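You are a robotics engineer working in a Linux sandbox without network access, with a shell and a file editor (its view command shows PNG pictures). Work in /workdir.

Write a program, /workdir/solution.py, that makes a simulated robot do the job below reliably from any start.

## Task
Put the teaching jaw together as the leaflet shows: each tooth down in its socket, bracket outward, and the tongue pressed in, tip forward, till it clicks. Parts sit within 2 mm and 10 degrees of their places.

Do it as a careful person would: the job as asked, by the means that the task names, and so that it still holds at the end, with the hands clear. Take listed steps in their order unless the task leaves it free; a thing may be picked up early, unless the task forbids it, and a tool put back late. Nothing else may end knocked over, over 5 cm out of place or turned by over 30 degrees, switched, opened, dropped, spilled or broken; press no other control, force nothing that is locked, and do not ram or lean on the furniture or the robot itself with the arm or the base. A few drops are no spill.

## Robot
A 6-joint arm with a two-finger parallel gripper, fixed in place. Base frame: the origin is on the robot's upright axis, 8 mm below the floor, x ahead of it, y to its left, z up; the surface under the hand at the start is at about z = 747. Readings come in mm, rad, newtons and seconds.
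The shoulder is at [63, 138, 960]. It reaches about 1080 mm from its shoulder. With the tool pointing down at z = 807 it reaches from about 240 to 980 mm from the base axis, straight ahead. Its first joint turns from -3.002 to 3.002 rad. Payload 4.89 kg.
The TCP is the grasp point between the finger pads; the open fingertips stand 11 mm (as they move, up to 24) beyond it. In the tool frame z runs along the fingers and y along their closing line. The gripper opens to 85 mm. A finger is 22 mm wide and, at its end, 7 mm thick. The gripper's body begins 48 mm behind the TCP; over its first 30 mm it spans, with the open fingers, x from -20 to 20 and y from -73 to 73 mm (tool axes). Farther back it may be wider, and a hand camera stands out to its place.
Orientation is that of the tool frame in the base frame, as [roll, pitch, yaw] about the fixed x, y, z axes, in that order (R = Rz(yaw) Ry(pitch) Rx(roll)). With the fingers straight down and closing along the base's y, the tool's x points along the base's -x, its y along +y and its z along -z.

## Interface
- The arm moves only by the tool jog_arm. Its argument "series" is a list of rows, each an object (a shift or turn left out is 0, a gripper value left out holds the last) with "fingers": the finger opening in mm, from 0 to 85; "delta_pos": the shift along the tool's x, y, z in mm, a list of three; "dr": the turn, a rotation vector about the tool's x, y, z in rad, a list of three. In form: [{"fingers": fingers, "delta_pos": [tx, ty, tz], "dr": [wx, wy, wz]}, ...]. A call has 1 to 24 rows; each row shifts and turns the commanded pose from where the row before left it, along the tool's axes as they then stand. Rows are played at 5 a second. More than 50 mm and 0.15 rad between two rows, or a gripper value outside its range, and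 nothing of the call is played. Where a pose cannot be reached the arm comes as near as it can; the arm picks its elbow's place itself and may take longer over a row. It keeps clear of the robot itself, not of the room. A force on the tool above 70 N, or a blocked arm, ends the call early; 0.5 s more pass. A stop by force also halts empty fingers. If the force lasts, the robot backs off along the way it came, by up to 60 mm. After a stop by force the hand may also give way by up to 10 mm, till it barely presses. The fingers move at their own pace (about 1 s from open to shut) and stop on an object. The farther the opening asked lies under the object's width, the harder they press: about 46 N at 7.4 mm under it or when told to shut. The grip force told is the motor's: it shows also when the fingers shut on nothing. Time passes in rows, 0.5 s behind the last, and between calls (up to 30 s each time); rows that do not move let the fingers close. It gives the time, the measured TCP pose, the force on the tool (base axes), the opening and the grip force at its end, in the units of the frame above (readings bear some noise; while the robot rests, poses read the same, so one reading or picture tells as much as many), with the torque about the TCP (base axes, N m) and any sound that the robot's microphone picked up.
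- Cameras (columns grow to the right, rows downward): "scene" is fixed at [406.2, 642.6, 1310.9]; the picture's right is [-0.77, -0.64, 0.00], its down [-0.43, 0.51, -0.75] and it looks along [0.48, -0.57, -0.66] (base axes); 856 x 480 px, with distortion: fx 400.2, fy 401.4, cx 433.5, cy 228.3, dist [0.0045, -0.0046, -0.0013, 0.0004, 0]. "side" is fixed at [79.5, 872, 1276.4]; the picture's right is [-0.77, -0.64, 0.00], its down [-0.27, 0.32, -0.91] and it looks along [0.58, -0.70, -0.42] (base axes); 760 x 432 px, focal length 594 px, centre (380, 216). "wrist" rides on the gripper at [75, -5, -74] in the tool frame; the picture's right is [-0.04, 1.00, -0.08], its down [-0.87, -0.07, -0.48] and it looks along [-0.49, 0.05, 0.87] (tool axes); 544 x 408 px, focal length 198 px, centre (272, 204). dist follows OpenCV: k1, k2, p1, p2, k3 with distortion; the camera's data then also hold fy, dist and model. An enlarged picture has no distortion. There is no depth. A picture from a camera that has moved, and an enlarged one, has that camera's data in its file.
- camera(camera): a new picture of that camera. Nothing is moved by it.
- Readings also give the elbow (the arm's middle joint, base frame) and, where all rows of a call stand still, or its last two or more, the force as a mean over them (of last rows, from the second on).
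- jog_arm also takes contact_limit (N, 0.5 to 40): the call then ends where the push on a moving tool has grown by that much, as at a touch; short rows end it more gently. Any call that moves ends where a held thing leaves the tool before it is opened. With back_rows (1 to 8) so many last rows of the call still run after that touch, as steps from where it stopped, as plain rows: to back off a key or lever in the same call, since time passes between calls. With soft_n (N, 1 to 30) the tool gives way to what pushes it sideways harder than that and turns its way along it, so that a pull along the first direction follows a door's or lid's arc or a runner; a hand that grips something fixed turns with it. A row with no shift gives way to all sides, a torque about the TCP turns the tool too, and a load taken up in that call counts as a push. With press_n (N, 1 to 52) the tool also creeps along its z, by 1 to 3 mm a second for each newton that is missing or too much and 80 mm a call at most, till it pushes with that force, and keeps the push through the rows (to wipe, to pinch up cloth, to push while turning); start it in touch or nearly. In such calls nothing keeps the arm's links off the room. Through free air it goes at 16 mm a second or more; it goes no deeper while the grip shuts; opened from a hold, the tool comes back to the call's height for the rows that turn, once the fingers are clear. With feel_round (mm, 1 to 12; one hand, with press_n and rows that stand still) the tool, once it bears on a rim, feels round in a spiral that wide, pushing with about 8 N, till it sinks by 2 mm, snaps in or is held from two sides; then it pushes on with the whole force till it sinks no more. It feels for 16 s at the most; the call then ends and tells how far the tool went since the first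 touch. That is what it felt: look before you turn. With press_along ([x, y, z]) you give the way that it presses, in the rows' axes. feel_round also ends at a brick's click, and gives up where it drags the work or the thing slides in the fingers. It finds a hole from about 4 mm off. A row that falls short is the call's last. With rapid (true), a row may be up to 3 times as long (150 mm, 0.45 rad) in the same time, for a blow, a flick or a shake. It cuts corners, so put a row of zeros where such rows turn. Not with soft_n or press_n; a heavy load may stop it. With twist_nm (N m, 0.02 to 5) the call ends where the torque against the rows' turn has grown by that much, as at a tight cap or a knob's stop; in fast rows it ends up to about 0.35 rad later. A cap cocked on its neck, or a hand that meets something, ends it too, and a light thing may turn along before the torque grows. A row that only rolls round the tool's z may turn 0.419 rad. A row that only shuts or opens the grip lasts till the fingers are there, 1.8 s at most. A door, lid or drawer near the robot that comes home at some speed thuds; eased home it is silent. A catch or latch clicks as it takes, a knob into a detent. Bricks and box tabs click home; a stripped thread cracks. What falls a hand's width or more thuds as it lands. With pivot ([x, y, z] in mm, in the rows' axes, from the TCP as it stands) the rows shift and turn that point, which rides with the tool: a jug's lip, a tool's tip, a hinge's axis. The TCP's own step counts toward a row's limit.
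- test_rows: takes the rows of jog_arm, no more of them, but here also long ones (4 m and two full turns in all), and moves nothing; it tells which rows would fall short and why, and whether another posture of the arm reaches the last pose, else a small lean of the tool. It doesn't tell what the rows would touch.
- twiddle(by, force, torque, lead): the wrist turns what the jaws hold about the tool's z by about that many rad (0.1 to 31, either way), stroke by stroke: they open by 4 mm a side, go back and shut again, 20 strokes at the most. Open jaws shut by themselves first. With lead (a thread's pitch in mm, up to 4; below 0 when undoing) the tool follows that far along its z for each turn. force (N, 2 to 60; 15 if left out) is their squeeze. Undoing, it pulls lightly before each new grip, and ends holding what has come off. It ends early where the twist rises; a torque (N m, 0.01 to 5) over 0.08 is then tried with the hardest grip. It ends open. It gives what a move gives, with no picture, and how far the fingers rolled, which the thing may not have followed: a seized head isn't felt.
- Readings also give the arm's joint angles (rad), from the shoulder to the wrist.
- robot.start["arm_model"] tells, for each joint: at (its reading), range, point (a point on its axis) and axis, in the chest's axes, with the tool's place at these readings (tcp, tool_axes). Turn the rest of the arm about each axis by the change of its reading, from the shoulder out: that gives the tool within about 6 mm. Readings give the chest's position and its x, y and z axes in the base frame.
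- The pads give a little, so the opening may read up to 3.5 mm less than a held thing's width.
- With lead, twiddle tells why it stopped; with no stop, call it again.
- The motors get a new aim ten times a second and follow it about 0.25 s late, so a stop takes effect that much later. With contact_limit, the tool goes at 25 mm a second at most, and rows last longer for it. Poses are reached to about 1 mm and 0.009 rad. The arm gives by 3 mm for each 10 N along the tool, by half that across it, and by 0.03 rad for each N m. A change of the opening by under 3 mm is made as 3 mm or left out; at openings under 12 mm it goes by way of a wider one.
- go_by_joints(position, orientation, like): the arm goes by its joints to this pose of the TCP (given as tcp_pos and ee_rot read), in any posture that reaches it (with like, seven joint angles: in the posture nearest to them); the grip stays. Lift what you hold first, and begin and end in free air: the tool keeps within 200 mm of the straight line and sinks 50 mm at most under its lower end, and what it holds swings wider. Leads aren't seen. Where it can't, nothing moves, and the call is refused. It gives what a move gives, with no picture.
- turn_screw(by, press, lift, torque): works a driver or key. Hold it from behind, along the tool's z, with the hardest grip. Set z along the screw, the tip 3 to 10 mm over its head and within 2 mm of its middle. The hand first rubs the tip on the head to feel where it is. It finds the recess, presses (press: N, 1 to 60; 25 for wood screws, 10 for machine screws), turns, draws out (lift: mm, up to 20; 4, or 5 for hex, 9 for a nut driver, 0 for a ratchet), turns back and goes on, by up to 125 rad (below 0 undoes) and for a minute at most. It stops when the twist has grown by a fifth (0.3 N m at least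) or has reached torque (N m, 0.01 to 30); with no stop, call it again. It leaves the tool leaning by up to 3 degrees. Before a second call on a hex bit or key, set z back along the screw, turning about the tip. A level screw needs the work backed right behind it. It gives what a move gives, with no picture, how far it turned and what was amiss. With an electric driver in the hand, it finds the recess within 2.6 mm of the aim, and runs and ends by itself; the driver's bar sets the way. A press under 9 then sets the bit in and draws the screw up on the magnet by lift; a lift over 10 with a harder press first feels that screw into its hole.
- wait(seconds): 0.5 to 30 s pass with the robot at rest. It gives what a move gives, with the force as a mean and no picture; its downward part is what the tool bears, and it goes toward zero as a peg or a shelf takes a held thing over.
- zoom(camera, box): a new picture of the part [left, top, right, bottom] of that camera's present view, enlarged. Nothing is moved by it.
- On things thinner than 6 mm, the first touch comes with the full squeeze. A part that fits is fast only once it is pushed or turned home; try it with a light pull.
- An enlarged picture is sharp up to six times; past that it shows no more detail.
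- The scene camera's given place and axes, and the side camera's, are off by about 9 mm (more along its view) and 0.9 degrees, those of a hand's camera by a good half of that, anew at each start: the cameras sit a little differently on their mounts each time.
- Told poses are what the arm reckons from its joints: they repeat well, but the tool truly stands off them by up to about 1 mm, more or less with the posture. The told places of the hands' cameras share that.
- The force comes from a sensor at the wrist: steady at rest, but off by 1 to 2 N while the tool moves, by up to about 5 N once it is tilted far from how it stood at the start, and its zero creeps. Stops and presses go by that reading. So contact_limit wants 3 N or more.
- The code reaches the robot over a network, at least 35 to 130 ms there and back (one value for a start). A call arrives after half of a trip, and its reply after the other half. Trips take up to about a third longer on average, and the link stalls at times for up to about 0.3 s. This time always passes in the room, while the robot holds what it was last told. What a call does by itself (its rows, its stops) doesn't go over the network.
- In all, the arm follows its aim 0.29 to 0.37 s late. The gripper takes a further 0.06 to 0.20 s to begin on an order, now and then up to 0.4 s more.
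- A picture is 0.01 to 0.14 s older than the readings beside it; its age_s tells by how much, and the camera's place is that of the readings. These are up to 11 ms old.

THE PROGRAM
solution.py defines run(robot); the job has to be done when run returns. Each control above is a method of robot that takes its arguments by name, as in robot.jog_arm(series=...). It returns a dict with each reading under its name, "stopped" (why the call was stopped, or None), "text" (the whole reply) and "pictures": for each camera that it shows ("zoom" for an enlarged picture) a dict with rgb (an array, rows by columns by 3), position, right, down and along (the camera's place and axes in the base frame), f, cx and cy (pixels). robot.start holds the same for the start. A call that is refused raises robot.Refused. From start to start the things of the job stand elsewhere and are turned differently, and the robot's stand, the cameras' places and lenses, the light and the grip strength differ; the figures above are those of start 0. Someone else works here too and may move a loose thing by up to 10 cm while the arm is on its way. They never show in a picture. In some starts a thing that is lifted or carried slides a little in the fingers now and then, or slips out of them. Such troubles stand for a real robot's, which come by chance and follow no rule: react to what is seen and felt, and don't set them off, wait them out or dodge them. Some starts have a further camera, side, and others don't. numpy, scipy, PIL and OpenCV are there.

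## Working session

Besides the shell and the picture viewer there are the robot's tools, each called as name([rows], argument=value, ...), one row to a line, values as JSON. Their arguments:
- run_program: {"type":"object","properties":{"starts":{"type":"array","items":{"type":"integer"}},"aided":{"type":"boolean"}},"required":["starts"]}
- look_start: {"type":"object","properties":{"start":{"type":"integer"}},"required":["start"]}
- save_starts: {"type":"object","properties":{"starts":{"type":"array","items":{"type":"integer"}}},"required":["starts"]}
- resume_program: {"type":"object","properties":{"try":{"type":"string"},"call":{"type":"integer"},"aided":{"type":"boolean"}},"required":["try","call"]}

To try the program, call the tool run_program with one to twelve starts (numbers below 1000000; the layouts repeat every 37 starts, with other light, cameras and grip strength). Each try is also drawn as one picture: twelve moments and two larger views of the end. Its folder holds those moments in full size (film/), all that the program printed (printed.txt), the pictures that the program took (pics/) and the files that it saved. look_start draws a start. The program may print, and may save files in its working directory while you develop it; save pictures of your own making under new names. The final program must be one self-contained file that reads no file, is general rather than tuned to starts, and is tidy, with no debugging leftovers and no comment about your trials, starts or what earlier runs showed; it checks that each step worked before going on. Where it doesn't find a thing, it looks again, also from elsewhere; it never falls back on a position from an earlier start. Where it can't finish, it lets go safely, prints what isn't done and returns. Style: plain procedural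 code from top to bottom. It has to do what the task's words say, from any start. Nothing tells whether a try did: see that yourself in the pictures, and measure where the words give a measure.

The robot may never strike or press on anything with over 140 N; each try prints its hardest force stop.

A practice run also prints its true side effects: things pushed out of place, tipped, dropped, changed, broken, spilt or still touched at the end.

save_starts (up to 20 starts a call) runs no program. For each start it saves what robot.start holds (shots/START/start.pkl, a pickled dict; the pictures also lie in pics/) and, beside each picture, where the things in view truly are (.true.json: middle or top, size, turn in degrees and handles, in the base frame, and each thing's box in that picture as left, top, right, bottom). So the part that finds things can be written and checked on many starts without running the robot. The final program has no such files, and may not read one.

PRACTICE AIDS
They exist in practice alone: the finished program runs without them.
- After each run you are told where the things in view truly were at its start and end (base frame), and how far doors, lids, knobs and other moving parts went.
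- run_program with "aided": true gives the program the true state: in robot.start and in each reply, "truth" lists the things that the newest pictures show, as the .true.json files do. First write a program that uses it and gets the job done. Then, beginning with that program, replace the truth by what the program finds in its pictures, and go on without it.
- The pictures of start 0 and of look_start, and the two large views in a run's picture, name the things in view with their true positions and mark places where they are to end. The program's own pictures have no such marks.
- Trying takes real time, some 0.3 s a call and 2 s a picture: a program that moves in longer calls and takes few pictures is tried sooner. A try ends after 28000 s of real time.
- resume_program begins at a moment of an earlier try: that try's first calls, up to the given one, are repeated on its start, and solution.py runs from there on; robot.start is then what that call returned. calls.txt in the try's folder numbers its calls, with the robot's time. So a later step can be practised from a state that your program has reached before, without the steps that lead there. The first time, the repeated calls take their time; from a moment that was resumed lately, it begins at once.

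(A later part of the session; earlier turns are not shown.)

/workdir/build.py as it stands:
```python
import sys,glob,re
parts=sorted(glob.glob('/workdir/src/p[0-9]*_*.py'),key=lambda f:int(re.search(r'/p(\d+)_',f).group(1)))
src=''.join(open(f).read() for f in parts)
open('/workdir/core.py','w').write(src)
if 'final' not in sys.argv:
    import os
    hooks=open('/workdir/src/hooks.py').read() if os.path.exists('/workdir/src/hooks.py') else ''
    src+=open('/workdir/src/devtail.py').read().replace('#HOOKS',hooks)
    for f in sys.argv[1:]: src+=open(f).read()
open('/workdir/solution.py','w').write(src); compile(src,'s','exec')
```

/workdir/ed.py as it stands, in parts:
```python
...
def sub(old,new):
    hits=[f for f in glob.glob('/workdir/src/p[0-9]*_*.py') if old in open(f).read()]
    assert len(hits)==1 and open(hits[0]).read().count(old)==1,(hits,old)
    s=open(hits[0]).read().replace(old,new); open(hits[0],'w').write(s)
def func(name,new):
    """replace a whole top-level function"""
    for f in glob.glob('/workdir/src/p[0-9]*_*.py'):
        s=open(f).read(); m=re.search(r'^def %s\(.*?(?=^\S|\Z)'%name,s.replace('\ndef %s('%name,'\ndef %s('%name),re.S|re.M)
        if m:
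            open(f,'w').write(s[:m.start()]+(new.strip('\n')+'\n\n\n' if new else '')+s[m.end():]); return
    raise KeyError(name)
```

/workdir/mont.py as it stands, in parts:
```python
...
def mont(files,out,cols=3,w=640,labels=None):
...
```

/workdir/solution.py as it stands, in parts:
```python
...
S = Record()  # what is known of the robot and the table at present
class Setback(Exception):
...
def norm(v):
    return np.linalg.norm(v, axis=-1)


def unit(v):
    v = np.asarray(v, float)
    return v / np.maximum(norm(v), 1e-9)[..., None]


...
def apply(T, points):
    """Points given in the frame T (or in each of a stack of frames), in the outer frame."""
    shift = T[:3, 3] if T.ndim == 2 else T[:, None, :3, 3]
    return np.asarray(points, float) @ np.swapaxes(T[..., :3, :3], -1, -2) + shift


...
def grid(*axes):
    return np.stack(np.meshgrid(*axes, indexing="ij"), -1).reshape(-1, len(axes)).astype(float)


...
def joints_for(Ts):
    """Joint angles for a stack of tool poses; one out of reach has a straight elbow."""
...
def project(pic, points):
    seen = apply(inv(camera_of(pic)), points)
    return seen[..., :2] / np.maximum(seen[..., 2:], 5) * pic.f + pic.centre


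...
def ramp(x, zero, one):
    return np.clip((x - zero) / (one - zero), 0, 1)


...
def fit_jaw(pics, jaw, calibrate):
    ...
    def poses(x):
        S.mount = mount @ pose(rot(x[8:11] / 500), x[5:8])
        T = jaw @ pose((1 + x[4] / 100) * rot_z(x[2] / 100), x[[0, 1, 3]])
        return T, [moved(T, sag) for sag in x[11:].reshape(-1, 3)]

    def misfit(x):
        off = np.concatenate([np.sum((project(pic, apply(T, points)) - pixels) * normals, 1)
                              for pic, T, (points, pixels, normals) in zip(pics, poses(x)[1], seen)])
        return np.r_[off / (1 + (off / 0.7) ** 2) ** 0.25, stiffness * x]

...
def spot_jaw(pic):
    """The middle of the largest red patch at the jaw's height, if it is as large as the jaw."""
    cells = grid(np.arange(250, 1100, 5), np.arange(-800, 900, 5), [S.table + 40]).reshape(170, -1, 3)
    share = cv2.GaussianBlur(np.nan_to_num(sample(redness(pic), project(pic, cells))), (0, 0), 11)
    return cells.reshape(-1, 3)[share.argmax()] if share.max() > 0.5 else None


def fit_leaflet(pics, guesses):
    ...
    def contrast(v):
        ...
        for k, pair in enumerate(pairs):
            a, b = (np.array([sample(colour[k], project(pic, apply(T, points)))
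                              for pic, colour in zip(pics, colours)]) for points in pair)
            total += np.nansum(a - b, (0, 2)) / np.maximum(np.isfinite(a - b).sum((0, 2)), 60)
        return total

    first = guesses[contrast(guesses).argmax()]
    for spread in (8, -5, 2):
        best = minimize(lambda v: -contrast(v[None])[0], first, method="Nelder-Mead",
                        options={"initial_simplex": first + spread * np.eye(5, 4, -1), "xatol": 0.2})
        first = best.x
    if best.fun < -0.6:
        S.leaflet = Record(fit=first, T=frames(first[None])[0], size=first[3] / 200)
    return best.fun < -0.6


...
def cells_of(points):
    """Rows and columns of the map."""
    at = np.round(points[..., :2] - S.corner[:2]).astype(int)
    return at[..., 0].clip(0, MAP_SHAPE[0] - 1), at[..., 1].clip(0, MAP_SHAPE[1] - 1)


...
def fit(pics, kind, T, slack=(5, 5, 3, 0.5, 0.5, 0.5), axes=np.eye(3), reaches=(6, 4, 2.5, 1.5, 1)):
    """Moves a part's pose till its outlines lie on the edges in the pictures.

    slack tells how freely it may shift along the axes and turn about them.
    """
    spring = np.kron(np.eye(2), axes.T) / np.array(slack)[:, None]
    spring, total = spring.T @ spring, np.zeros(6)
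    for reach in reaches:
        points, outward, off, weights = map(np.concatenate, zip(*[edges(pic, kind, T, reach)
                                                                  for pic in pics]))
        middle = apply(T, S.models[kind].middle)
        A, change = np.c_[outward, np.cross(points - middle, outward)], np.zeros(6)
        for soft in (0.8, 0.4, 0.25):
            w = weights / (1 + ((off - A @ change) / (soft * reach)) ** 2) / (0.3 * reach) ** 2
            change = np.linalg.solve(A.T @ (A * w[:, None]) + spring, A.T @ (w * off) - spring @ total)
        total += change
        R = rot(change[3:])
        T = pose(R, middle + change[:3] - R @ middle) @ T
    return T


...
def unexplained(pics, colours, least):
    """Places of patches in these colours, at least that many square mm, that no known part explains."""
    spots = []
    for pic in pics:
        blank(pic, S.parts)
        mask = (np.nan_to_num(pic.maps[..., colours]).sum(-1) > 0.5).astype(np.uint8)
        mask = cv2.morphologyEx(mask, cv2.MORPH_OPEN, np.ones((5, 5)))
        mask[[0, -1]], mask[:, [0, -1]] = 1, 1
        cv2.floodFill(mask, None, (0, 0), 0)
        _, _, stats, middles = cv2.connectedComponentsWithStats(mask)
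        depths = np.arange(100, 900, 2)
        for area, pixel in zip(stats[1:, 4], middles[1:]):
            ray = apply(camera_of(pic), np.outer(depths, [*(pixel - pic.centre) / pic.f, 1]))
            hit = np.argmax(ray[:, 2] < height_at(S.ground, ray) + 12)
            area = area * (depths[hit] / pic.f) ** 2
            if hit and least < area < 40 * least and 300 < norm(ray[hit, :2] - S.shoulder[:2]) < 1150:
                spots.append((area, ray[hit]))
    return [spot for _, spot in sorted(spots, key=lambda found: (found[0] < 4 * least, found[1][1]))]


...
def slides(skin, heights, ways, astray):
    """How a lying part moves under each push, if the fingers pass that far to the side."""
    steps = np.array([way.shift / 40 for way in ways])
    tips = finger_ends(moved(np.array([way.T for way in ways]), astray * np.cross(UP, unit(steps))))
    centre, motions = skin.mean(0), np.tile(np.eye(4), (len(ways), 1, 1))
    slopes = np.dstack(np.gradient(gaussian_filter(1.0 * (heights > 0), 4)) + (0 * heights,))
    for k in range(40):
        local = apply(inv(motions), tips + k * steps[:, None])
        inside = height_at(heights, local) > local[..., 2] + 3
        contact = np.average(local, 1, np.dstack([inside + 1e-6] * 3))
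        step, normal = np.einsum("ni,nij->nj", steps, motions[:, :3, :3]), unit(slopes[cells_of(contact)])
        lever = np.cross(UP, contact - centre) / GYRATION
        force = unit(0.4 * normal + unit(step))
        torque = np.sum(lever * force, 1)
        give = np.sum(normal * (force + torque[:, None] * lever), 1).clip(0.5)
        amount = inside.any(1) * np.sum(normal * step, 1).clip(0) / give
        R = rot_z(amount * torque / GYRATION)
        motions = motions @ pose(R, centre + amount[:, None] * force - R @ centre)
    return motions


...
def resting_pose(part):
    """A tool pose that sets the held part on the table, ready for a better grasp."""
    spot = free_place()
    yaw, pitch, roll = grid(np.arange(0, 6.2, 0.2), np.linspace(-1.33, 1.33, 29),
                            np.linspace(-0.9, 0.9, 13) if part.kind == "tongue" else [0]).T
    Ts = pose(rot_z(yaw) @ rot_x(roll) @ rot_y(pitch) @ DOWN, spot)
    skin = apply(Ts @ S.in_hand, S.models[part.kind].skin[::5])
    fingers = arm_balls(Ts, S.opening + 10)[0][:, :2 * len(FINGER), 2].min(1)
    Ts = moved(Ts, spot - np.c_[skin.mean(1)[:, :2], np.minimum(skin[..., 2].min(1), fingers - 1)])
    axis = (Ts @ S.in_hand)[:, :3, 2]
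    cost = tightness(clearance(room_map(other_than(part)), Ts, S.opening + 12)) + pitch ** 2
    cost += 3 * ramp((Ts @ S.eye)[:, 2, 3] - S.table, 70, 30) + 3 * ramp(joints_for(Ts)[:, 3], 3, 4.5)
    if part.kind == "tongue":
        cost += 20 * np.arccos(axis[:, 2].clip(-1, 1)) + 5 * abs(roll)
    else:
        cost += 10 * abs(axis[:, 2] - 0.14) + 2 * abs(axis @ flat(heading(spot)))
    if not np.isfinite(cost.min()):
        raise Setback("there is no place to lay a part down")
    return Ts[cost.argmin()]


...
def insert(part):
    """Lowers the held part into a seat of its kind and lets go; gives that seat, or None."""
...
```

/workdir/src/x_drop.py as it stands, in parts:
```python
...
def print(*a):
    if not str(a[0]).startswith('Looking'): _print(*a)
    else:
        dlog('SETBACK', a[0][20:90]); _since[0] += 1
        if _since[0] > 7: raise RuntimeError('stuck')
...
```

```bash
cd /workdir && cat ed.py && cp -r src tmp/src_031 && cat > tmp/e1.py <<'EOF'
import sys; sys.path.insert(0,'/workdir')
from ed import *
sub('''        off = np.concatenate([np.sum((project(pic, apply(T, points)) - pixels) * normals, 1)
                              for pic, T, (points, pixels, normals) in zip(pics, poses(x)[1], seen)])
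''','''        off = np.hstack([np.sum((project(pic, apply(T, points)) - pixels) * normals, 1)
                         for pic, T, (points, pixels, normals) in zip(pics, poses(x)[1], seen)])
''')
sub('''    cells = grid(np.arange(250, 1100, 5), np.arange(-800, 900, 5), [S.table + 40]).reshape(170, -1, 3)
''','''    xs, ys = np.arange(250, 1100, 5), np.arange(-800, 900, 5)
    cells = grid(xs, ys, [S.table + 40]).reshape(len(xs), len(ys), 3)
''')
sub('''        best = minimize(lambda v: -contrast(v[None])[0], first, method="Nelder-Mead",
                        options={"initial_simplex": first + spread * np.eye(5, 4, -1), "xatol": 0.2})
''','''        simplex = first + spread * np.eye(5, 4, -1)
        best = minimize(lambda v: -contrast(v[None])[0], first, method="Nelder-Mead",
                        options={"initial_simplex": simplex, "xatol": 0.2})
''')
sub('''            change = np.linalg.solve(A.T @ (A * w[:, None]) + spring, A.T @ (w * off) - spring @ total)
''','''            change = np.linalg.solve(w * A.T @ A + spring, w * A.T @ off - spring @ total)
''')
sub('''    """Places of patches in these colours, at least that many square mm, that no known part explains."""
''','''    """Where patches in these colours, of at least that many square mm, are no known part."""
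''')
sub('''            area = area * (depths[hit] / pic.f) ** 2
            if hit and least < area < 40 * least and 300 < norm(ray[hit, :2] - S.shoulder[:2]) < 1150:
                spots.append((area, ray[hit]))
    return [spot for _, spot in sorted(spots, key=lambda found: (found[0] < 4 * least, found[1][1]))]
''','''            area, out = area * (depths[hit] / pic.f) ** 2, norm((ray[hit] - S.shoulder)[:2])
            if hit and least < area < 40 * least and 300 < out < 1150:
                spots.append((area, ray[hit]))
    spots.sort(key=lambda found: (found[0] < 4 * least, found[1][1]))
    return [spot for _, spot in spots]
''')
sub('''        step, normal = np.einsum("ni,nij->nj", steps, motions[:, :3, :3]), unit(slopes[cells_of(contact)])
''','''        step = np.einsum("ni,nij->nj", steps, motions[:, :3, :3])
        normal = unit(slopes[cells_of(contact)])
''')
sub('''    cost += 3 * ramp((Ts @ S.eye)[:, 2, 3] - S.table, 70, 30) + 3 * ramp(joints_for(Ts)[:, 3], 3, 4.5)
''','''    cost += 3 * ramp((Ts @ S.eye)[:, 2, 3] - S.table, 70, 30)
    cost += 3 * ramp(joints_for(Ts)[:, 3], 3, 4.5)
''')
EOF
python3 tmp/e1.py && python3 build.py final && awk 'length>100' solution.py | wc -l
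cat > tmp/unused.py <<'EOF'
import ast,collections
src=open('/workdir/solution.py').read(); t=ast.parse(src)
loads=collections.Counter(n.id for n in ast.walk(t) if isinstance(n,ast.Name) and isinstance(n.ctx,ast.Load))
for n in t.body:
    if isinstance(n,(ast.FunctionDef,ast.ClassDef)) and not loads[n.name]: print('unused',n.name)
    if isinstance(n,ast.Assign):
        for x in ast.walk(n.targets[0]):
            if isinstance(x,ast.Name) and not loads[x.id]: print('unused',x.id)
    if isinstance(n,ast.FunctionDef):
        l={x.id for x in ast.walk(n) if isinstance(x,ast.Name) and isinstance(x.ctx,ast.Load)}
        s={x.id for x in ast.walk(n) if isinstance(x,ast.Name) and isinstance(x.ctx,ast.Store)}|{a.arg for a in n.args.args}
        u=s-l-{'_'}
        if u: print(n.name,u)
import builtins
glob={n.name for n in t.body if isinstance(n,(ast.FunctionDef,ast.ClassDef))}|{x.id for n in t.body if isinstance(n,ast.Assign) for x in ast.walk(n.targets[0]) if isinstance(x,ast.Name)}|{a.asname or a.name for n in t.body if isinstance(n,(ast.Import,ast.ImportFrom)) for a in n.names}|set(dir(builtins))
for n in t.body:
    if isinstance(n,ast.FunctionDef):
        s={x.id for x in ast.walk(n) if isinstance(x,ast.Name) and isinstance(x.ctx,ast.Store)}|{x.arg for x in ast.walk(n) if isinstance(x,ast.arg)}|{x.name for x in ast.walk(n) if isinstance(x,(ast.FunctionDef,ast.ExceptHandler))}
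        l={x.id for x in ast.walk(n) if isinstance(x,ast.Name) and isinstance(x.ctx,ast.Load)}
        if l-s-glob: print('undefined',n.name,l-s-glob)
EOF
python3 tmp/unused.py
```

```text
import glob,re
def sub(old,new):
    hits=[f for f in glob.glob('/workdir/src/p[0-9]*_*.py') if old in open(f).read()]
    assert len(hits)==1 and open(hits[0]).read().count(old)==1,(hits,old)
    s=open(hits[0]).read().replace(old,new); open(hits[0],'w').write(s)
def func(name,new):
    """replace a whole top-level function"""
    for f in glob.glob('/workdir/src/p[0-9]*_*.py'):
        s=open(f).read(); m=re.search(r'^def %s\(.*?(?=^\S|\Z)'%name,s.replace('\ndef %s('%name,'\ndef %s('%name),re.S|re.M)
        if m:
            open(f,'w').write(s[:m.start()]+(new.strip('\n')+'\n\n\n' if new else '')+s[m.end():]); return
    raise KeyError(name)
0
unused wrap
unused run
```

```bash
cd /workdir && grep -n "wrap(" src/*.py *.py | grep -v "^core.py\|^solution.py" | cut -c1-120 | head; python3 - <<'EOF'
import sys; sys.path.insert(0,'/workdir')
from ed import *
func('wrap','')
EOF
python3 build.py final && python3 tmp/unused.py; sed -n 28,46p solution.py; df -h /workdir | tail -1; du -sh runs
```

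```text
src/base0.py:17:def wrap(a): return (a + np.pi) % (2 * np.pi) - np.pi
src/devtail.py:28:    return '%s d%s tilt %d/%d %s' % ('' if kind in t['name'] else 'WRONG ' + t['name'], c - t['centre'
src/hooks.py:1:def _wrap(name, after):
src/hooks.py:17:_wrap('best_grasp', lambda r, a, b: '%s %s tilt %d: ' % (b.kind, middle_of(b), 180 - _lean(b.T)) + ('Non
src/hooks.py:18:_wrap('lower', lambda r, a, b: 'short %.1f F%s' % (r, S.force) if abs(r) > 1 else '')
src/hooks.py:19:_wrap('insert', lambda r, a, b: 'seat %s lean %d rel %s' % (r, _lean(S.tool), r is not None and _off(b.k
src/hooks.py:20:_wrap('inspect', lambda r, a, b: 'miss %.1f score %.2f %s | seen %s | seat %s' % (r, _BF[0].score, _off(
src/hooks.py:22:_wrap('best_fit', lambda r, a, b: _BF.__setitem__(0, r))
src/hooks.py:23:_wrap('press', lambda r, a, b: '%s' % S.clicked)
src/hooks.py:24:_wrap('lay_down', lambda r, a, b: 'done')
unused run
def norm(v):
    return np.linalg.norm(v, axis=-1)


def unit(v):
    v = np.asarray(v, float)
    return v / np.maximum(norm(v), 1e-9)[..., None]


def heading(v):
    return np.arctan2(v[1], v[0])


def flat(angle):
    return np.array([np.cos(angle), np.sin(angle), 0.0])


def rot(v):
    v = np.array(v, float)
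/dev/vda        252G  6.9G   75G   9% /
5.3G	runs
```

```bash
cd /workdir && sed -i '1i def wrap(a): return (a + np.pi) % (2 * np.pi) - np.pi' src/devtail.py && head -5 src/devtail.py && python3 build.py final && python3 -c "
for l in (15,36,7,26,30,31): print(l, l+37*3)"
```

```text
def wrap(a): return (a + np.pi) % (2 * np.pi) - np.pi


# ======== development hooks
import pickle, time, copy, traceback
15 126
36 147
7 118
26 137
30 141
31 142
```

run_program(starts=[126,147,118,137,141,142], aided=false)

```text
start 126: the program ran to its end; ended at 1376 s after 725 calls; force stops 0; side effects: none; picture: runs/031_start126/film.png
truly, at the start (base frame, mm): teaching jaw middle [707.0, 364.0, 762.0], turned -102.0 degrees; incisor middle [890.0, 665.0, 742.0], turned -26.0 degrees; incisor middle [800.0, 743.0, 742.0], turned -51.0 degrees; incisor middle [555.0, 204.0, 742.0], turned 114.0 degrees; incisor middle [737.0, 167.0, 772.0], turned 91.0 degrees; canine tooth middle [756.0, 643.0, 775.0], turned -125.0 degrees; canine tooth middle [672.0, 114.0, 775.0], turned 88.0 degrees; premolar middle [700.0, 659.0, 770.0], turned 74.0 degrees; premolar middle [542.0, 312.0, 745.0], turned 180.0 degrees; premolar middle [740.0, 585.0, 770.0], turned 74.0 degrees; premolar middle [851.0, 253.0, 745.0], turned 102.0 degrees; large molar middle [520.0, 509.0, 762.0], turned 30.0 degrees; large molar middle [730.0, 107.0, 771.0], turned -7.0 degrees; small molar middle [679.0, 174.0, 769.0], turned -89.0 degrees; small molar middle [683.0, 601.0, 770.0], turned 84.0 degrees; model tongue middle [790.0, 96.0, 778.0], turned 175.0 degrees
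truly, at the end (base frame, mm): teaching jaw middle [707.0, 364.0, 762.0], turned -102.0 degrees; incisor middle [890.0, 674.0, 742.0], turned -26.0 degrees; incisor middle [644.0, 388.0, 788.0], turned -115.0 degrees; incisor middle [640.0, 369.0, 788.0], turned -90.0 degrees; incisor middle [643.0, 351.0, 788.0], turned -72.0 degrees; canine tooth middle [653.0, 333.0, 791.0], turned -51.0 degrees; canine tooth middle [671.0, 416.0, 791.0], turned -150.0 degrees; premolar middle [715.0, 430.0, 787.0], turned -172.0 degrees; premolar middle [688.0, 301.0, 787.0], turned -33.0 degrees; premolar middle [693.0, 425.0, 787.0], turned -161.0 degrees; premolar middle [669.0, 315.0, 787.0], turned -39.0 degrees; large molar middle [746.0, 432.0, 786.0], turned 180.0 degrees; large molar middle [714.0, 287.0, 786.0], turned -23.0 degrees; small molar middle [746.0, 276.0, 785.0], turned -17.0 degrees; small molar middle [780.0, 429.0, 785.0], turned 170.0 degrees; model tongue middle [790.0, 95.0, 778.0], turned 175.0 degrees
Looking again: the hand cannot get at a loose incisor.
Looking again: the hand cannot get at a loose incisor.
Looking again: the hand cannot get at a loose incisor.
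Looking again: the hand cannot get at a loose incisor.
Looking again: the hand cannot get at a loose incisor.
Looking again: the hand cannot get at a loose incisor.
Looking again: the hand met something on its way to the incisor.
Looking again: the hand cannot get at a loose incisor.
Looking again: the hand cannot get at a loose incisor.
Looking again: the hand met something on its way to the incisor.
Looking again: the hand cannot get at a loose incisor.
Looking again: the hand cannot get at a loose incisor.
Not in place: incisor, tongue

start 147: the program ran to its end; ended at 1603 s after 779 calls; force stops 0; side effects: none; picture: runs/031_start147/film.png
truly, at the start (base frame, mm): teaching jaw middle [656.0, 347.0, 762.0], turned 178.0 degrees; incisor middle [882.0, 661.0, 742.0], turned -51.0 degrees; incisor middle [793.0, 715.0, 742.0], turned -170.0 degrees; incisor middle [871.0, 103.0, 742.0], turned -43.0 degrees; incisor middle [752.0, 171.0, 772.0], turned 94.0 degrees; canine tooth middle [747.0, 635.0, 776.0], turned 88.0 degrees; canine tooth middle [696.0, 105.0, 776.0], turned -59.0 degrees; premolar middle [689.0, 649.0, 771.0], turned -99.0 degrees; premolar middle [632.0, 163.0, 771.0], turned 100.0 degrees; premolar middle [733.0, 575.0, 771.0], turned 77.0 degrees; premolar middle [812.0, 270.0, 744.0], turned -67.0 degrees; large molar middle [686.0, 489.0, 762.0], turned -77.0 degrees; large molar middle [756.0, 109.0, 770.0], turned -84.0 degrees; small molar middle [692.0, 167.0, 770.0], turned -175.0 degrees; small molar middle [675.0, 589.0, 769.0], turned 77.0 degrees; model tongue middle [820.0, 109.0, 779.0], turned 4.0 degrees
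truly, at the end (base frame, mm): teaching jaw middle [656.0, 347.0, 762.0], turned 178.0 degrees; incisor middle [686.0, 407.0, 789.0], turned 147.0 degrees; incisor middle [668.0, 415.0, 789.0], turned 163.0 degrees; incisor middle [631.0, 408.0, 789.0], turned -147.0 degrees; incisor middle [649.0, 415.0, 789.0], turned -172.0 degrees; canine tooth middle [614.0, 395.0, 792.0], turned -127.0 degrees; canine tooth middle [702.0, 392.0, 792.0], turned 130.0 degrees; premolar middle [724.0, 350.0, 788.0], turned 107.0 degrees; premolar middle [715.0, 372.0, 788.0], turned 117.0 degrees; premolar middle [599.0, 376.0, 788.0], turned -117.0 degrees; premolar middle [589.0, 354.0, 788.0], turned -112.0 degrees; large molar middle [580.0, 325.0, 787.0], turned -104.0 degrees; large molar middle [731.0, 320.0, 787.0], turned 99.0 degrees; small molar middle [574.0, 291.0, 786.0], turned -94.0 degrees; small molar middle [735.0, 286.0, 786.0], turned 91.0 degrees; model tongue middle [655.0, 317.0, 779.0], turned 178.0 degrees
Looking again: stopped in row 8: the held thing left the tool; the commanded pose is now the measured one.
Looking again: stopped in row 7: the held thing left the tool; the commanded pose is now the measured one.
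Looking again: stopped in row 4: the held thing left the tool; the commanded pose is now the measured one.
Looking again: stopped in row 4: the held thing left the tool; the commanded pose is now the measured one.
The jaw is put together.

start 118: the program ran to its end; ended at 960 s after 497 calls; force stops 0; side effects: none; picture: runs/031_start118/film.png
truly, at the start (base frame, mm): teaching jaw middle [708.0, 342.0, 767.0], turned 87.0 degrees; incisor middle [819.0, 621.0, 749.0], turned 150.0 degrees; incisor middle [687.0, 699.0, 749.0], turned 65.0 degrees; incisor middle [570.0, 233.0, 749.0], turned -42.0 degrees; incisor middle [704.0, 134.0, 777.0], turned 92.0 degrees; canine tooth middle [638.0, 615.0, 780.0], turned 77.0 degrees; canine tooth middle [661.0, 68.0, 780.0], turned -107.0 degrees; premolar middle [585.0, 602.0, 775.0], turned 104.0 degrees; premolar middle [514.0, 140.0, 751.0], turned 32.0 degrees; premolar middle [652.0, 561.0, 775.0], turned 104.0 degrees; premolar middle [803.0, 174.0, 751.0], turned 45.0 degrees; large molar middle [532.0, 589.0, 776.0], turned -66.0 degrees; large molar middle [714.0, 79.0, 775.0], turned 101.0 degrees; small molar middle [650.0, 124.0, 775.0], turned -70.0 degrees; small molar middle [599.0, 548.0, 774.0], turned 104.0 degrees; model tongue middle [771.0, 86.0, 783.0], turned 12.0 degrees
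truly, at the end (base frame, mm): teaching jaw middle [708.0, 342.0, 767.0], turned 87.0 degrees; incisor middle [769.0, 330.0, 792.0], turned 75.0 degrees; incisor middle [765.0, 364.0, 792.0], turned 120.0 degrees; incisor middle [771.0, 347.0, 792.0], turned 98.0 degrees; incisor middle [762.0, 314.0, 792.0], turned 55.0 degrees; canine tooth middle [748.0, 300.0, 794.0], turned 37.0 degrees; canine tooth middle [753.0, 380.0, 794.0], turned 135.0 degrees; premolar middle [710.0, 280.0, 790.0], turned 14.0 degrees; premolar middle [736.0, 393.0, 790.0], turned 147.0 degrees; premolar middle [717.0, 403.0, 790.0], turned 156.0 degrees; premolar middle [730.0, 288.0, 790.0], turned 27.0 degrees; large molar middle [682.0, 275.0, 790.0], turned 8.0 degrees; large molar middle [690.0, 412.0, 790.0], turned 165.0 degrees; small molar middle [659.0, 418.0, 789.0], turned 174.0 degrees; small molar middle [650.0, 272.0, 789.0], turned -1.0 degrees; model tongue middle [681.0, 344.0, 783.0], turned 86.0 degrees
The jaw is put together.

start 137: the program ran to its end; ended at 991 s after 524 calls; force stops 0; side effects: none; picture: runs/031_start137/film.png
truly, at the start (base frame, mm): teaching jaw middle [737.0, 316.0, 755.0], turned -86.0 degrees; incisor middle [620.0, 445.0, 736.0], turned -71.0 degrees; incisor middle [803.0, 676.0, 737.0], turned 154.0 degrees; incisor middle [592.0, 173.0, 736.0], turned 42.0 degrees; incisor middle [776.0, 129.0, 766.0], turned -104.0 degrees; canine tooth middle [834.0, 577.0, 768.0], turned -69.0 degrees; canine tooth middle [715.0, 75.0, 768.0], turned 85.0 degrees; premolar middle [778.0, 585.0, 765.0], turned -70.0 degrees; premolar middle [581.0, 206.0, 739.0], turned 91.0 degrees; premolar middle [826.0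, 518.0, 764.0], turned 82.0 degrees; premolar middle [830.0, 192.0, 739.0], turned 1.0 degrees; large molar middle [541.0, 450.0, 755.0], turned -112.0 degrees; large molar middle [772.0, 70.0, 765.0], turned -84.0 degrees; small molar middle [720.0, 133.0, 764.0], turned 63.0 degrees; small molar middle [769.0, 527.0, 763.0], turned -8.0 degrees; model tongue middle [831.0, 62.0, 771.0], turned 175.0 degrees
truly, at the end (base frame, mm): teaching jaw middle [737.0, 316.0, 755.0], turned -86.0 degrees; incisor middle [673.0, 303.0, 781.0], turned -75.0 degrees; incisor middle [672.0, 321.0, 781.0], turned -98.0 degrees; incisor middle [681.0, 286.0, 781.0], turned -55.0 degrees; incisor middle [678.0, 338.0, 781.0], turned -117.0 degrees; canine tooth middle [696.0, 272.0, 784.0], turned -35.0 degrees; canine tooth middle [690.0, 354.0, 784.0], turned -135.0 degrees; premolar middle [728.0, 380.0, 780.0], turned -157.0 degrees; premolar middle [715.0, 260.0, 780.0], turned -26.0 degrees; premolar middle [708.0, 369.0, 780.0], turned -146.0 degrees; premolar middle [736.0, 251.0, 780.0], turned -15.0 degrees; large molar middle [765.0, 245.0, 779.0], turned -8.0 degrees; large molar middle [755.0, 390.0, 779.0], turned -165.0 degrees; small molar middle [788.0, 395.0, 778.0], turned -174.0 degrees; small molar middle [798.0, 243.0, 778.0], turned 0.0 degrees; model tongue middle [766.0, 318.0, 772.0], turned -87.0 degrees
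Looking again: stopped in row 7: the held thing left the tool; the commanded pose is now the measured one.
The jaw is put together.

start 141: the program ran to its end; ended at 853 s after 460 calls; force stops 0; side effects: none; picture: runs/031_start141/film.png
truly, at the start (base frame, mm): teaching jaw middle [673.0, 389.0, 774.0], turned 71.0 degrees; incisor middle [585.0, 607.0, 784.0], turned -92.0 degrees; incisor middle [771.0, 646.0, 784.0], turned -92.0 degrees; incisor middle [600.0, 48.0, 754.0], turned 111.0 degrees; incisor middle [690.0, 192.0, 784.0], turned -105.0 degrees; canine tooth middle [712.0, 654.0, 788.0], turned -111.0 degrees; canine tooth middle [619.0, 143.0, 789.0], turned -129.0 degrees; premolar middle [652.0, 661.0, 785.0], turned -111.0 degrees; premolar middle [829.0, 143.0, 756.0], turned 59.0 degrees; premolar middle [704.0, 592.0, 783.0], turned -97.0 degrees; premolar middle [751.0, 194.0, 785.0], turned -80.0 degrees; large molar middle [464.0, 515.0, 774.0], turned -106.0 degrees; large molar middle [678.0, 131.0, 782.0], turned 79.0 degrees; small molar middle [631.0, 204.0, 783.0], turned 61.0 degrees; small molar middle [645.0, 600.0, 782.0], turned -7.0 degrees; model tongue middle [739.0, 116.0, 791.0], turned 169.0 degrees
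truly, at the end (base frame, mm): teaching jaw middle [673.0, 389.0, 774.0], turned 71.0 degrees; incisor middle [741.0, 376.0, 800.0], turned 83.0 degrees; incisor middle [722.0, 344.0, 800.0], turned 39.0 degrees; incisor middle [740.0, 395.0, 800.0], turned 102.0 degrees; incisor middle [735.0, 358.0, 800.0], turned 60.0 degrees; canine tooth middle [732.0, 416.0, 804.0], turned 125.0 degrees; canine tooth middle [704.0, 333.0, 804.0], turned 25.0 degrees; premolar middle [700.0, 451.0, 799.0], turned 138.0 degrees; premolar middle [717.0, 435.0, 799.0], turned 132.0 degrees; premolar middle [657.0, 323.0, 799.0], turned 0.0 degrees; premolar middle [681.0, 326.0, 799.0], turned 11.0 degrees; large molar middle [675.0, 469.0, 798.0], turned 150.0 degrees; large molar middle [626.0, 325.0, 798.0], turned -7.0 degrees; small molar middle [644.0, 484.0, 798.0], turned 158.0 degrees; small molar middle [592.0, 332.0, 798.0], turned -16.0 degrees; model tongue middle [645.0, 399.0, 791.0], turned 72.0 degrees
The jaw is put together.

start 142: the program ran to its end; ended at 1044 s after 508 calls; force stops 0; side effects: none; picture: runs/031_start142/film.png
truly, at the start (base frame, mm): teaching jaw middle [679.0, 306.0, 766.0], turned -107.0 degrees; incisor middle [671.0, 442.0, 746.0], turned -156.0 degrees; incisor middle [826.0, 638.0, 746.0], turned -176.0 degrees; incisor middle [660.0, 15.0, 777.0], turned -93.0 degrees; incisor middle [770.0, 89.0, 776.0], turned -89.0 degrees; canine tooth middle [799.0, 568.0, 779.0], turned 75.0 degrees; canine tooth middle [718.0, 22.0, 780.0], turned -95.0 degrees; premolar middle [741.0, 575.0, 775.0], turned 90.0 degrees; premolar middle [899.0, -15.0, 749.0], turned 73.0 degrees; premolar middle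 [792.0, 508.0, 776.0], turned -108.0 degrees; premolar middle [887.0, 424.0, 749.0], turned -157.0 degrees; large molar middle [531.0, 419.0, 766.0], turned 171.0 degrees; large molar middle [777.0, 28.0, 776.0], turned 83.0 degrees; small molar middle [712.0, 82.0, 773.0], turned 96.0 degrees; small molar middle [734.0, 515.0, 773.0], turned 83.0 degrees; model tongue middle [839.0, 32.0, 782.0], turned -174.0 degrees
truly, at the end (base frame, mm): teaching jaw middle [679.0, 306.0, 766.0], turned -107.0 degrees; incisor middle [613.0, 316.0, 792.0], turned -98.0 degrees; incisor middle [618.0, 334.0, 792.0], turned -117.0 degrees; incisor middle [614.0, 297.0, 792.0], turned -75.0 degrees; incisor middle [630.0, 349.0, 792.0], turned -139.0 degrees; canine tooth middle [623.0, 278.0, 795.0], turned -58.0 degrees; canine tooth middle [647.0, 360.0, 795.0], turned -155.0 degrees; premolar middle [655.0, 244.0, 791.0], turned -37.0 degrees; premolar middle [670.0, 367.0, 791.0], turned -167.0 degrees; premolar middle [693.0, 371.0, 791.0], turned -176.0 degrees; premolar middle [637.0, 259.0, 791.0], turned -42.0 degrees; large molar middle [681.0, 227.0, 790.0], turned -28.0 degrees; large molar middle [723.0, 370.0, 790.0], turned 175.0 degrees; small molar middle [711.0, 214.0, 789.0], turned -19.0 degrees; small molar middle [756.0, 365.0, 789.0], turned 168.0 degrees; model tongue middle [707.0, 297.0, 783.0], turned -108.0 degrees
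The jaw is put together.
```

View /workdir/runs/031_start126/film.png

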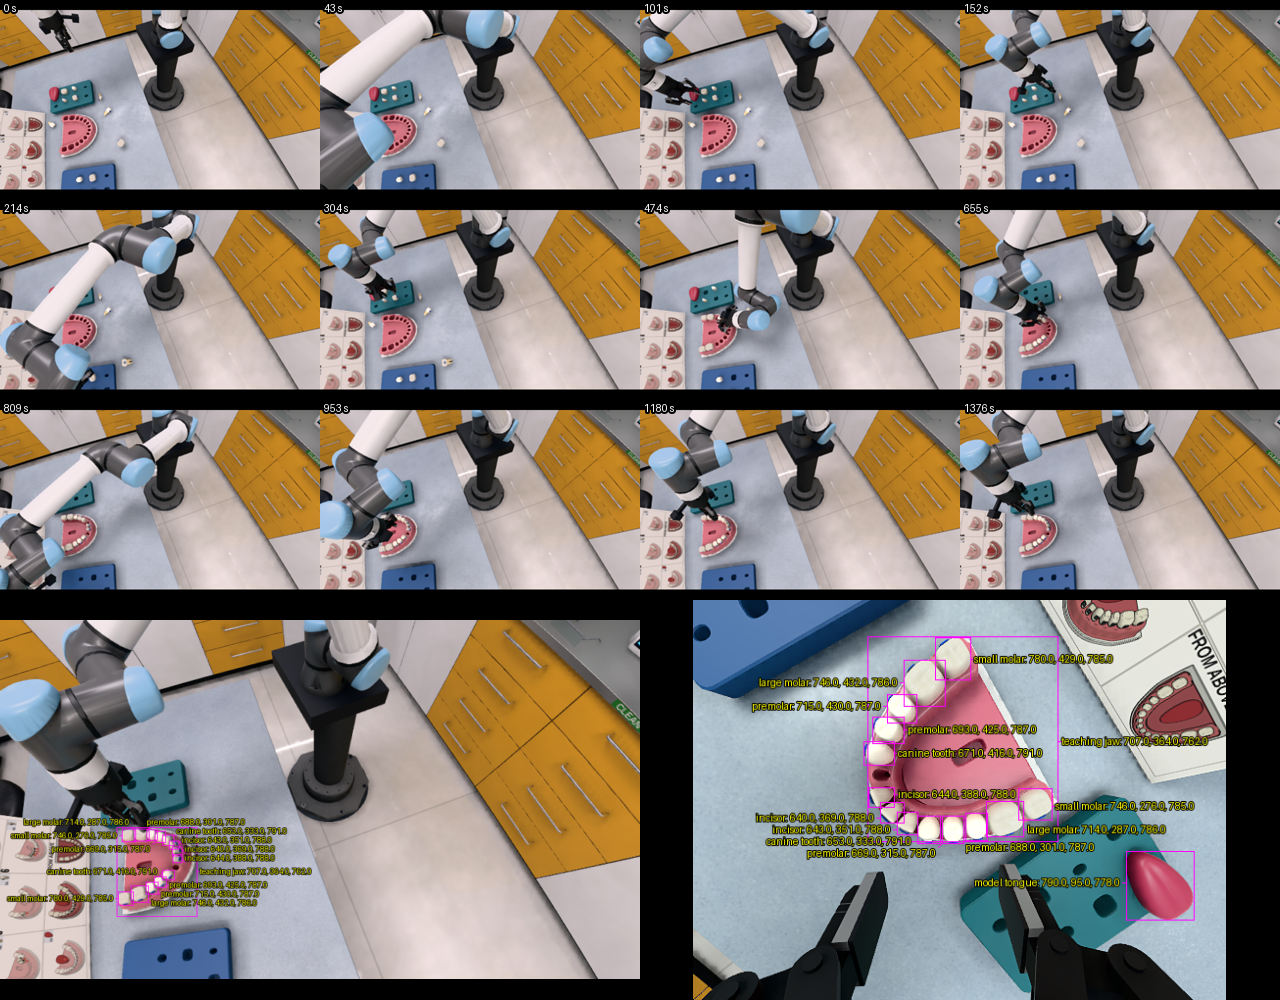

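```bash
cd /workdir && ls runs/031_start126 runs/031_start126/film; ls runs/031_start126/pics | wc -l; cat rp.py mkres.py; cat src/devtail.py src/hooks.py
```

```text
runs/031_start126:
calls.txt
film
film.png
pics
printed.txt
solution.py

runs/031_start126/film:
00_0s.png
01_43s.png
02_101s.png
03_152s.png
04_214s.png
05_304s.png
06_474s.png
07_655s.png
08_809s.png
09_953s.png
10_1180s.png
11_1376s.png
572
import core,pickle,glob,time,sys,copy
from core import *
from mont import mont
from sh import folder
np.set_printoptions(precision=2,suppress=True,linewidth=190)
class Run:
    def __init__(s,name):
        s.dir=folder(name); d=pickle.load(open(s.dir+'/log.pkl','rb')); s.log=d['log']; s.end=d['S']; s.truth=d['truth']; s.name=name
        s.files=sorted(glob.glob(s.dir+'/pics/*_zoom.png'),key=lambda f:int(f.split('/')[-1].split('_')[0]))[-len(s.log):]
    def state(s,n=None,ground=True):
        vars(S).update(tongue_tint=None,regrasps=0,pushes=0); vars(S).update(copy.deepcopy(s.end if n is None else s.log[n]['S']))
        S.models={k:model_of(**v) for k,v in KIT.items()}
        if ground and hasattr(S,'corner') and S.jaw is not None: S.ground=height_map([])
    def pic(s,n):
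        L=s.log[n]; S.tool,S.opening=L['S']['tool'],L['S']['opening']
        rgb=cv2.imread(s.files[n])[:,:,::-1]; p=develop(dict(L['shot'],rgb=rgb)); p.rgb=rgb; p.n=n; return p
def draw(pic,kind=None,T=None,im=None,gain=True):
    if im is None:
        im=pic.rgb[:,:,::-1].copy()
        if gain: im=np.clip(im*(240/max(np.percentile(im,99.5),120)),0,255).astype(np.uint8)
    if kind:
        for c,_,uv in outlines(pic,kind,T): cv2.polylines(im,[np.round(uv*16).astype(np.int32)],True,[(0,0,255),(255,0,255),(0,255,0),(0,255,255)][c],1,cv2.LINE_AA,4)
    return im
def poly(im,pic,P,c=(0,255,255)): cv2.polylines(im,[np.round(project(pic,P)*16).astype(np.int32)],True,c,1,cv2.LINE_AA,4); return im
def mapim(pic):
    m=pic.maps; im=np.nan_to_num(m[...,:4])@np.array([[255,255,255],[0,200,255],[255,60,0],[60,0,160]]); im[np.isnan(m[...,0])]=(0,70,0); return im.clip(0,255).astype(np.uint8)
def terr(truth,kind,T):
    sk=S.models[kind].skin; c=apply(T,(sk.min(0)+sk.max(0))/2); t=min([t for t in truth if 'jaw' not in t['name']],key=lambda t:norm(t['centre']-c)); return t,c-t['centre']
"""mkres.py 19_15:131 ... -> builds a dev solution that can resume at these pictures"""
import sys,base64,pickle,os
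from rp import *
out=[]
extra=[a for a in sys.argv[1:] if a.endswith('.py')]
for a in sys.argv[1:]:
    if a in extra: continue
    name,n=a.split(':'); r=Run(name); L=r.log[int(n)]; lines=open(r.dir+'/calls.txt').read().split('\n'); lines=[l for l in lines if l[:1].isdigit()]
    zooms=[l for l in lines if l.split()[3]=='zoom'][-len(r.log):]; l=zooms[int(n)]
    out.append((float(l.split()[1]),L['S'])); print(r.dir.split('/')[-1],l,L['who'][-4:])
open('tmp/res.py','w').write('''
import base64
RES = pickle.loads(base64.b64decode(%r))
_wake = wake; _ts = take_stock
def wake(robot):
    global take_stock
    _wake(robot)
    t, s = min(RES, key=lambda r: abs(r[0] - robot.start['time']) + norm(r[1]['tool'][:3, 3] - S.tool[:3, 3]))
    if abs(t - robot.start['time']) < 30:
        vars(S).update(s); S.fronts = []; S.busy = None; S.models = {k: model_of(**v) for k, v in KIT.items()}; S.ground = height_map([])
        def once():
            global take_stock
            take_stock = _ts
        take_stock = once
'''%base64.b64encode(pickle.dumps(out)))
os.system('python3 build.py tmp/res.py '+' '.join(extra))
def wrap(a): return (a + np.pi) % (2 * np.pi) - np.pi


# ======== development hooks
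import pickle, time, copy, traceback
np.set_printoptions(precision=1, suppress=True, linewidth=200)
LOG = []; _develop = develop; _run = run; _note = note; TRUTH = []
def snap():
    return copy.deepcopy({k: v for k, v in vars(S).items() if k not in ('robot', 'lens', 'models', 'ground', 'fronts')})
def develop(shot):
    pic = _develop(shot); pic.n = len(LOG)
    LOG.append(dict(S=snap(), shot={k: v for k, v in shot.items() if k != 'rgb'}, who=[f.name for f in traceback.extract_stack()][-7:-1], truth=list(TRUTH), call=Spy.calls))
    return pic
class Spy:
    calls = 0
    def __init__(self, robot): self.r = robot; self.start = robot.start; self.Refused = robot.Refused
    def __getattr__(self, name):
        def call(**kw):
            out = getattr(self.r, name)(**kw); Spy.calls += 1
            Spy.last = (kw, out.get('text'), out.get('joint angles'))
            if out.get('truth'): TRUTH[:] = out['truth']
            return out
        return call
def true_error(kind, T):
    if not TRUTH: return ''
    sk = S.models[kind].skin; c = apply(T, (sk.min(0) + sk.max(0)) / 2)
    t = min([t for t in TRUTH if 'jaw' not in t['name']] or TRUTH, key=lambda t: norm(t['centre'] - c))
    tilt = np.degrees(np.arccos(T[2, 2].clip(-1, 1)))
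    return '%s d%s tilt %d/%d %s' % ('' if kind in t['name'] else 'WRONG ' + t['name'], c - t['centre'], tilt, t['tilt'], 'yaw %d' % np.degrees(wrap(heading(T[:, 0]) - np.radians(t['yaw']))) if t['tilt'] < 25 else '')
_identify = identify
def identify(pics, spot, kinds):
    t = time.process_time(); p = _identify(pics, spot, kinds)
    dlog('  ident #%d' % pics[0].n, spot, p and '%s %.2f %s' % (p.kind, p.score, true_error(p.kind, p.T)), '%.1fs' % (time.process_time() - t))
    LOG[pics[0].n]['ident'] = (spot, kinds, [q.n for q in pics], copy.deepcopy(p))
    return p
DL = []
def dlog(*a): DL.append(' '.join(str(x) for x in a))
#HOOKS
def run(robot):
    t = time.process_time()
    try: _run(Spy(robot))
    except Exception: print(traceback.format_exc()[-900:]); dlog(traceback.format_exc())
    finally:
        pickle.dump(dict(log=LOG, S=snap(), truth=robot.start.get('truth')), open('log.pkl', 'wb'))
        dlog('cpu %.0f pics %d calls %d' % (time.process_time() - t, len(LOG), Spy.calls))
        if robot.start.get('truth') and S.jaw is not None:
            j = robot.start['truth'][0]; dlog('jaw err', apply(S.jaw, np.array([0, -1.8, -25.9]) * S.size) - j['centre'], 'size %.1f' % (S.size * 225 - j['size'][0]), 'table %.1f' % (S.table - j['foot_top_z'][0]), 'lack', [lack(k) for k in KIT])
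        open('dlog.txt', 'w').write('\n'.join(DL) + '\n')
def _wrap(name, after):
    f = globals()[name]
    def g(*a, **k):
        t = time.process_time(); c = Spy.calls; n = len(LOG)
        before = copy.deepcopy(a[0]) if a and isinstance(a[0], Record) and hasattr(a[0], 'kind') else None
        try: r = f(*a, **k)
        except Setback as e:
            dlog('  !', name, 'c%d #%d' % (c, n), str(e)[:150]); raise
        s = after(r, a, before)
        if s: dlog(name, 'c%d #%d' % (c, n), s, '%.1fs' % (time.process_time() - t))
        return r
    globals()[name] = g
def _deg(x): return int(round(np.degrees(x)))
def _lean(T): return _deg(np.arccos(np.clip(-T[2, 2], -1, 1)))
def _off(kind, T, place):
    s, t = offset(kind, T, place); return '%s %ddeg' % (s, _deg(t))
_wrap('best_grasp', lambda r, a, b: '%s %s tilt %d: ' % (b.kind, middle_of(b), 180 - _lean(b.T)) + ('None' if r is None else 'cost %.1f lean %d w %.1f +%.0f y%s z%s at %s' % (r.cost, _lean(r.T), r.width, r.opening - r.width, (inv(b.T) @ r.T)[:3, 1], (inv(b.T) @ r.T)[:3, 2], apply(inv(b.T) @ r.T, tip_reach(r.width) * UP))))
_wrap('lower', lambda r, a, b: 'short %.1f F%s' % (r, S.force) if abs(r) > 1 else '')
_wrap('insert', lambda r, a, b: 'seat %s lean %d rel %s' % (r, _lean(S.tool), r is not None and _off(b.kind, a[0].T, seat_pose(r))))
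_wrap('inspect', lambda r, a, b: 'miss %.1f score %.2f %s | seen %s | seat %s' % (r, _BF[0].score, _off(b.kind, a[0].T, seat_pose(a[1])), true_error(b.kind, a[0].T), true_error(b.kind, seat_pose(a[1]))))
_BF = [None]
_wrap('best_fit', lambda r, a, b: _BF.__setitem__(0, r))
_wrap('press', lambda r, a, b: '%s' % S.clicked)
_wrap('lay_down', lambda r, a, b: 'done')
_wrap('pick', lambda r, a, b: '' if r else 'MOVED')
_wrap('settle', lambda r, a, b: '')
_wrap('survey', lambda r, a, b: 'lack %s racks %d' % ([lack(k) for k in KIT], len(S.racks)))
_JW = [None]
def _jaw(r, a, b):
    old, _JW[0] = _JW[0], S.jaw
    if not r: return 'FAILED'
    if old is not None and (norm(S.jaw[:3, 3] - old[:3, 3]) > 0.7 or abs(heading((inv(old) @ S.jaw)[:, 0])) > 0.008): return 'moved %s %.1fdeg' % (S.jaw[:3, 3] - old[:3, 3], np.degrees(heading((inv(old) @ S.jaw)[:, 0])))
_wrap('fit_jaw', _jaw)

def _tip(kind, T):
    return true_error(kind, T)
_wrap('check_hold', lambda r, a, b: '%s | was %s | now %s | open %.1f' % (_off(b.kind, a[0].T, b.T), true_error(b.kind, b.T), true_error(b.kind, a[0].T), S.opening))
_wrap('jaw_unmoved', lambda r, a, b: '' if r else 'NO')
_wrap('best_push', lambda r, a, b: 'None' if r is None else 'lean %d shift %s from %s' % (_lean(r.T), r.shift, middle_of(b)))

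_rr = _run
def _run(robot):
    try: _rr(robot)
    finally:
        if TRUTH:
            look(S.jaw[:3, 3], 115, UP, 230); j = [t for t in TRUTH if 'jaw' in t['name']][0]; a = np.radians(j['yaw']); out = []
            J = pose(rot_z(a), j['centre']) @ moved(np.eye(4), np.array([0, 2.6, 25.9]) * S.size)
            for s in SEATS:
                sk = S.models[s.kind].skin; T = J @ pose(s.T[:3, :3], S.size * s.T[:3, 3]); c = apply(T, (sk.min(0) + sk.max(0)) / 2)
                t = min([t for t in TRUTH if s.kind in t['name']] or [j], key=lambda t: norm(t['centre'] - c))
                out.append((norm(t['centre'] - c), abs(np.degrees(wrap(heading(T[:, 0]) - np.radians(t['yaw'])))), t['tilt']))
            dlog('FINAL worst mm, yaw, tilt', np.max(out, 0))

_travel = travel
def travel(T, fingers=None):
    a = S.tool
    try: _travel(T, fingers)
    except Setback as e:
        if 'short' in str(e): dlog('  TRAVEL', joints_for(np.array([a, T, S.tool])).round(2).tolist(), len(Spy.last[0]['series']), repr(Spy.last[1][:700]), Spy.last[2])
        raise
```

```bash
cd /workdir && cat mont.py sh.py; sed -n 455,560p runs/031_start126/calls.txt | cut -c1-110; ls -d runs/*_start15
```

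```text
import sys,cv2,numpy as np
def mont(files,out,cols=3,w=640,labels=None):
    ims=[]
    for i,f in enumerate(files):
        im=cv2.imread(f) if isinstance(f,str) else f
        im=cv2.resize(im,(w,int(im.shape[0]*w/im.shape[1])),interpolation=cv2.INTER_AREA if im.shape[1]>w else cv2.INTER_CUBIC)
        lab=labels[i] if labels else (f[-28:] if isinstance(f,str) else str(i))
        cv2.putText(im,str(lab),(3,14),0,0.45,(0,255,255),1)
        ims.append(im)
    h=max(i.shape[0] for i in ims)
    ims=[np.pad(i,((0,h-i.shape[0]),(0,0),(0,0))) for i in ims]
    while len(ims)%cols: ims.append(np.zeros_like(ims[0]))
    cv2.imwrite(out,np.vstack([np.hstack(ims[i:i+cols]) for i in range(0,len(ims),cols)]))
if __name__=='__main__':
    mont(sys.argv[4:],sys.argv[1],int(sys.argv[2]),int(sys.argv[3]))
import pickle,cv2,sys,glob,numpy as np
from mont import mont
def folder(run):
    a=str(run).split('_')
    return glob.glob(f'/workdir/runs/{int(a[0]):03d}_'+('start'+a[1] if len(a)>1 else '*'))[0]
def load(run):
    d=pickle.load(open(folder(run)+'/shots.pkl','rb'))
    for p in d['shots']: p['rgb']=cv2.imdecode(p['png'],1)[:,:,::-1].copy()
    return d
if __name__=='__main__':
    ims=[];labs=[]
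    for r in sys.argv[1].split(','):
        d=load(r); idx=eval('list(np.r_['+sys.argv[2]+'])')
        ims+=[d['shots'][i]['rgb'][:,:,::-1].copy() for i in idx]; labs+=[f"{r} {i} {d['shots'][i].get('tag')}" for i in idx]
    mont(ims,sys.argv[5] if len(sys.argv)>5 else 'tmp/a.png',int(sys.argv[3]),int(sys.argv[4]),labs)
455 873.7 s zoom
456 877.1 s jog_arm
457 877.2 s zoom
458 879.5 s jog_arm
459 879.6 s zoom
460 882.2 s jog_arm
461 882.3 s zoom
462 884.8 s jog_arm
463 884.9 s zoom
464 887.8 s jog_arm
465 887.9 s zoom
466 890.8 s jog_arm
467 890.9 s zoom
468 896.1 s jog_arm
469 896.1 s zoom
470 900.9 s jog_arm
471 900.9 s zoom
472 904.2 s jog_arm
473 904.3 s zoom
474 908.1 s jog_arm
475 908.2 s zoom
476 913.1 s jog_arm
477 913.2 s zoom
478 914.3 s jog_arm
479 916.8 s jog_arm
480 918.3 s jog_arm
481 920.5 s jog_arm
482 926.4 s jog_arm
483 928.1 s jog_arm
484 928.1 s zoom
485 928.3 s zoom
486 929.2 s jog_arm
487 931.3 s jog_arm
488 933.6 s jog_arm
489 934.9 s jog_arm
490 936.7 s jog_arm
491 939.3 s jog_arm
492 939.3 s zoom
493 942.5 s jog_arm
494 942.5 s zoom
495 944.3 s jog_arm
496 944.4 s zoom
497 950.7 s wait
498 951.6 s jog_arm
499 953.1 s jog_arm
500 953.2 s zoom
501 956.6 s jog_arm
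502 956.6 s zoom
503 959.4 s jog_arm
504 959.4 s zoom
505 962.1 s jog_arm
506 962.2 s zoom
507 964.9 s jog_arm
508 965.0 s zoom
509 967.9 s jog_arm
510 968.0 s zoom
511 970.7 s jog_arm
512 970.8 s zoom
513 976.6 s jog_arm
514 976.7 s zoom
515 979.4 s jog_arm
516 979.5 s zoom
517 983.0 s jog_arm
518 983.1 s zoom
519 986.7 s jog_arm
520 986.8 s zoom
521 993.1 s wait
522 994.0 s jog_arm
523 995.5 s jog_arm
524 995.6 s zoom
525 998.4 s jog_arm
526 998.4 s zoom
527 1001.0 s jog_arm
528 1001.0 s zoom
529 1003.5 s jog_arm
530 1003.6 s zoom
531 1006.1 s jog_arm
532 1006.2 s zoom
533 1009.0 s jog_arm
534 1009.0 s zoom
535 1012.1 s jog_arm
536 1012.2 s zoom
537 1018.3 s jog_arm
538 1018.4 s zoom
539 1020.9 s jog_arm
540 1021.0 s zoom
541 1023.5 s jog_arm
542 1023.5 s zoom
543 1027.3 s jog_arm
544 1027.4 s zoom
545 1033.7 s wait
546 1034.6 s jog_arm
547 1036.1 s jog_arm
548 1036.2 s zoom
549 1040.2 s jog_arm
550 1040.3 s zoom
551 1042.8 s jog_arm
552 1042.8 s zoom
553 1045.6 s jog_arm
554 1045.6 s zoom
555 1048.6 s jog_arm
556 1048.6 s zoom
557 1051.3 s jog_arm
558 1051.4 s zoom
559 1054.1 s jog_arm
560 1054.2 s zoom
runs/007_start15
runs/019_start15
runs/020_start15
runs/021_start15
runs/022_start15
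runs/023_start15
```

```bash
cd /workdir && python3 - <<'EOF'
import glob
from mont import mont
d='runs/031_start126'
fs=sorted(glob.glob(d+'/pics/*_zoom.png'),key=lambda f:int(f.split('/')[-1].split('_')[0]))
calls=[int(l.split()[0]) for l in open(d+'/calls.txt') if l[:1].isdigit() and 'zoom' in l]
print(len(fs),len(calls))
m=dict(zip(calls,fs[-len(calls):]))
sel=[504,514,516,518,520,544]
mont([m[c] for c in sel],'tmp/a.png',3,480,sel)
EOF
python3 build.py
```

```text
282 282
```

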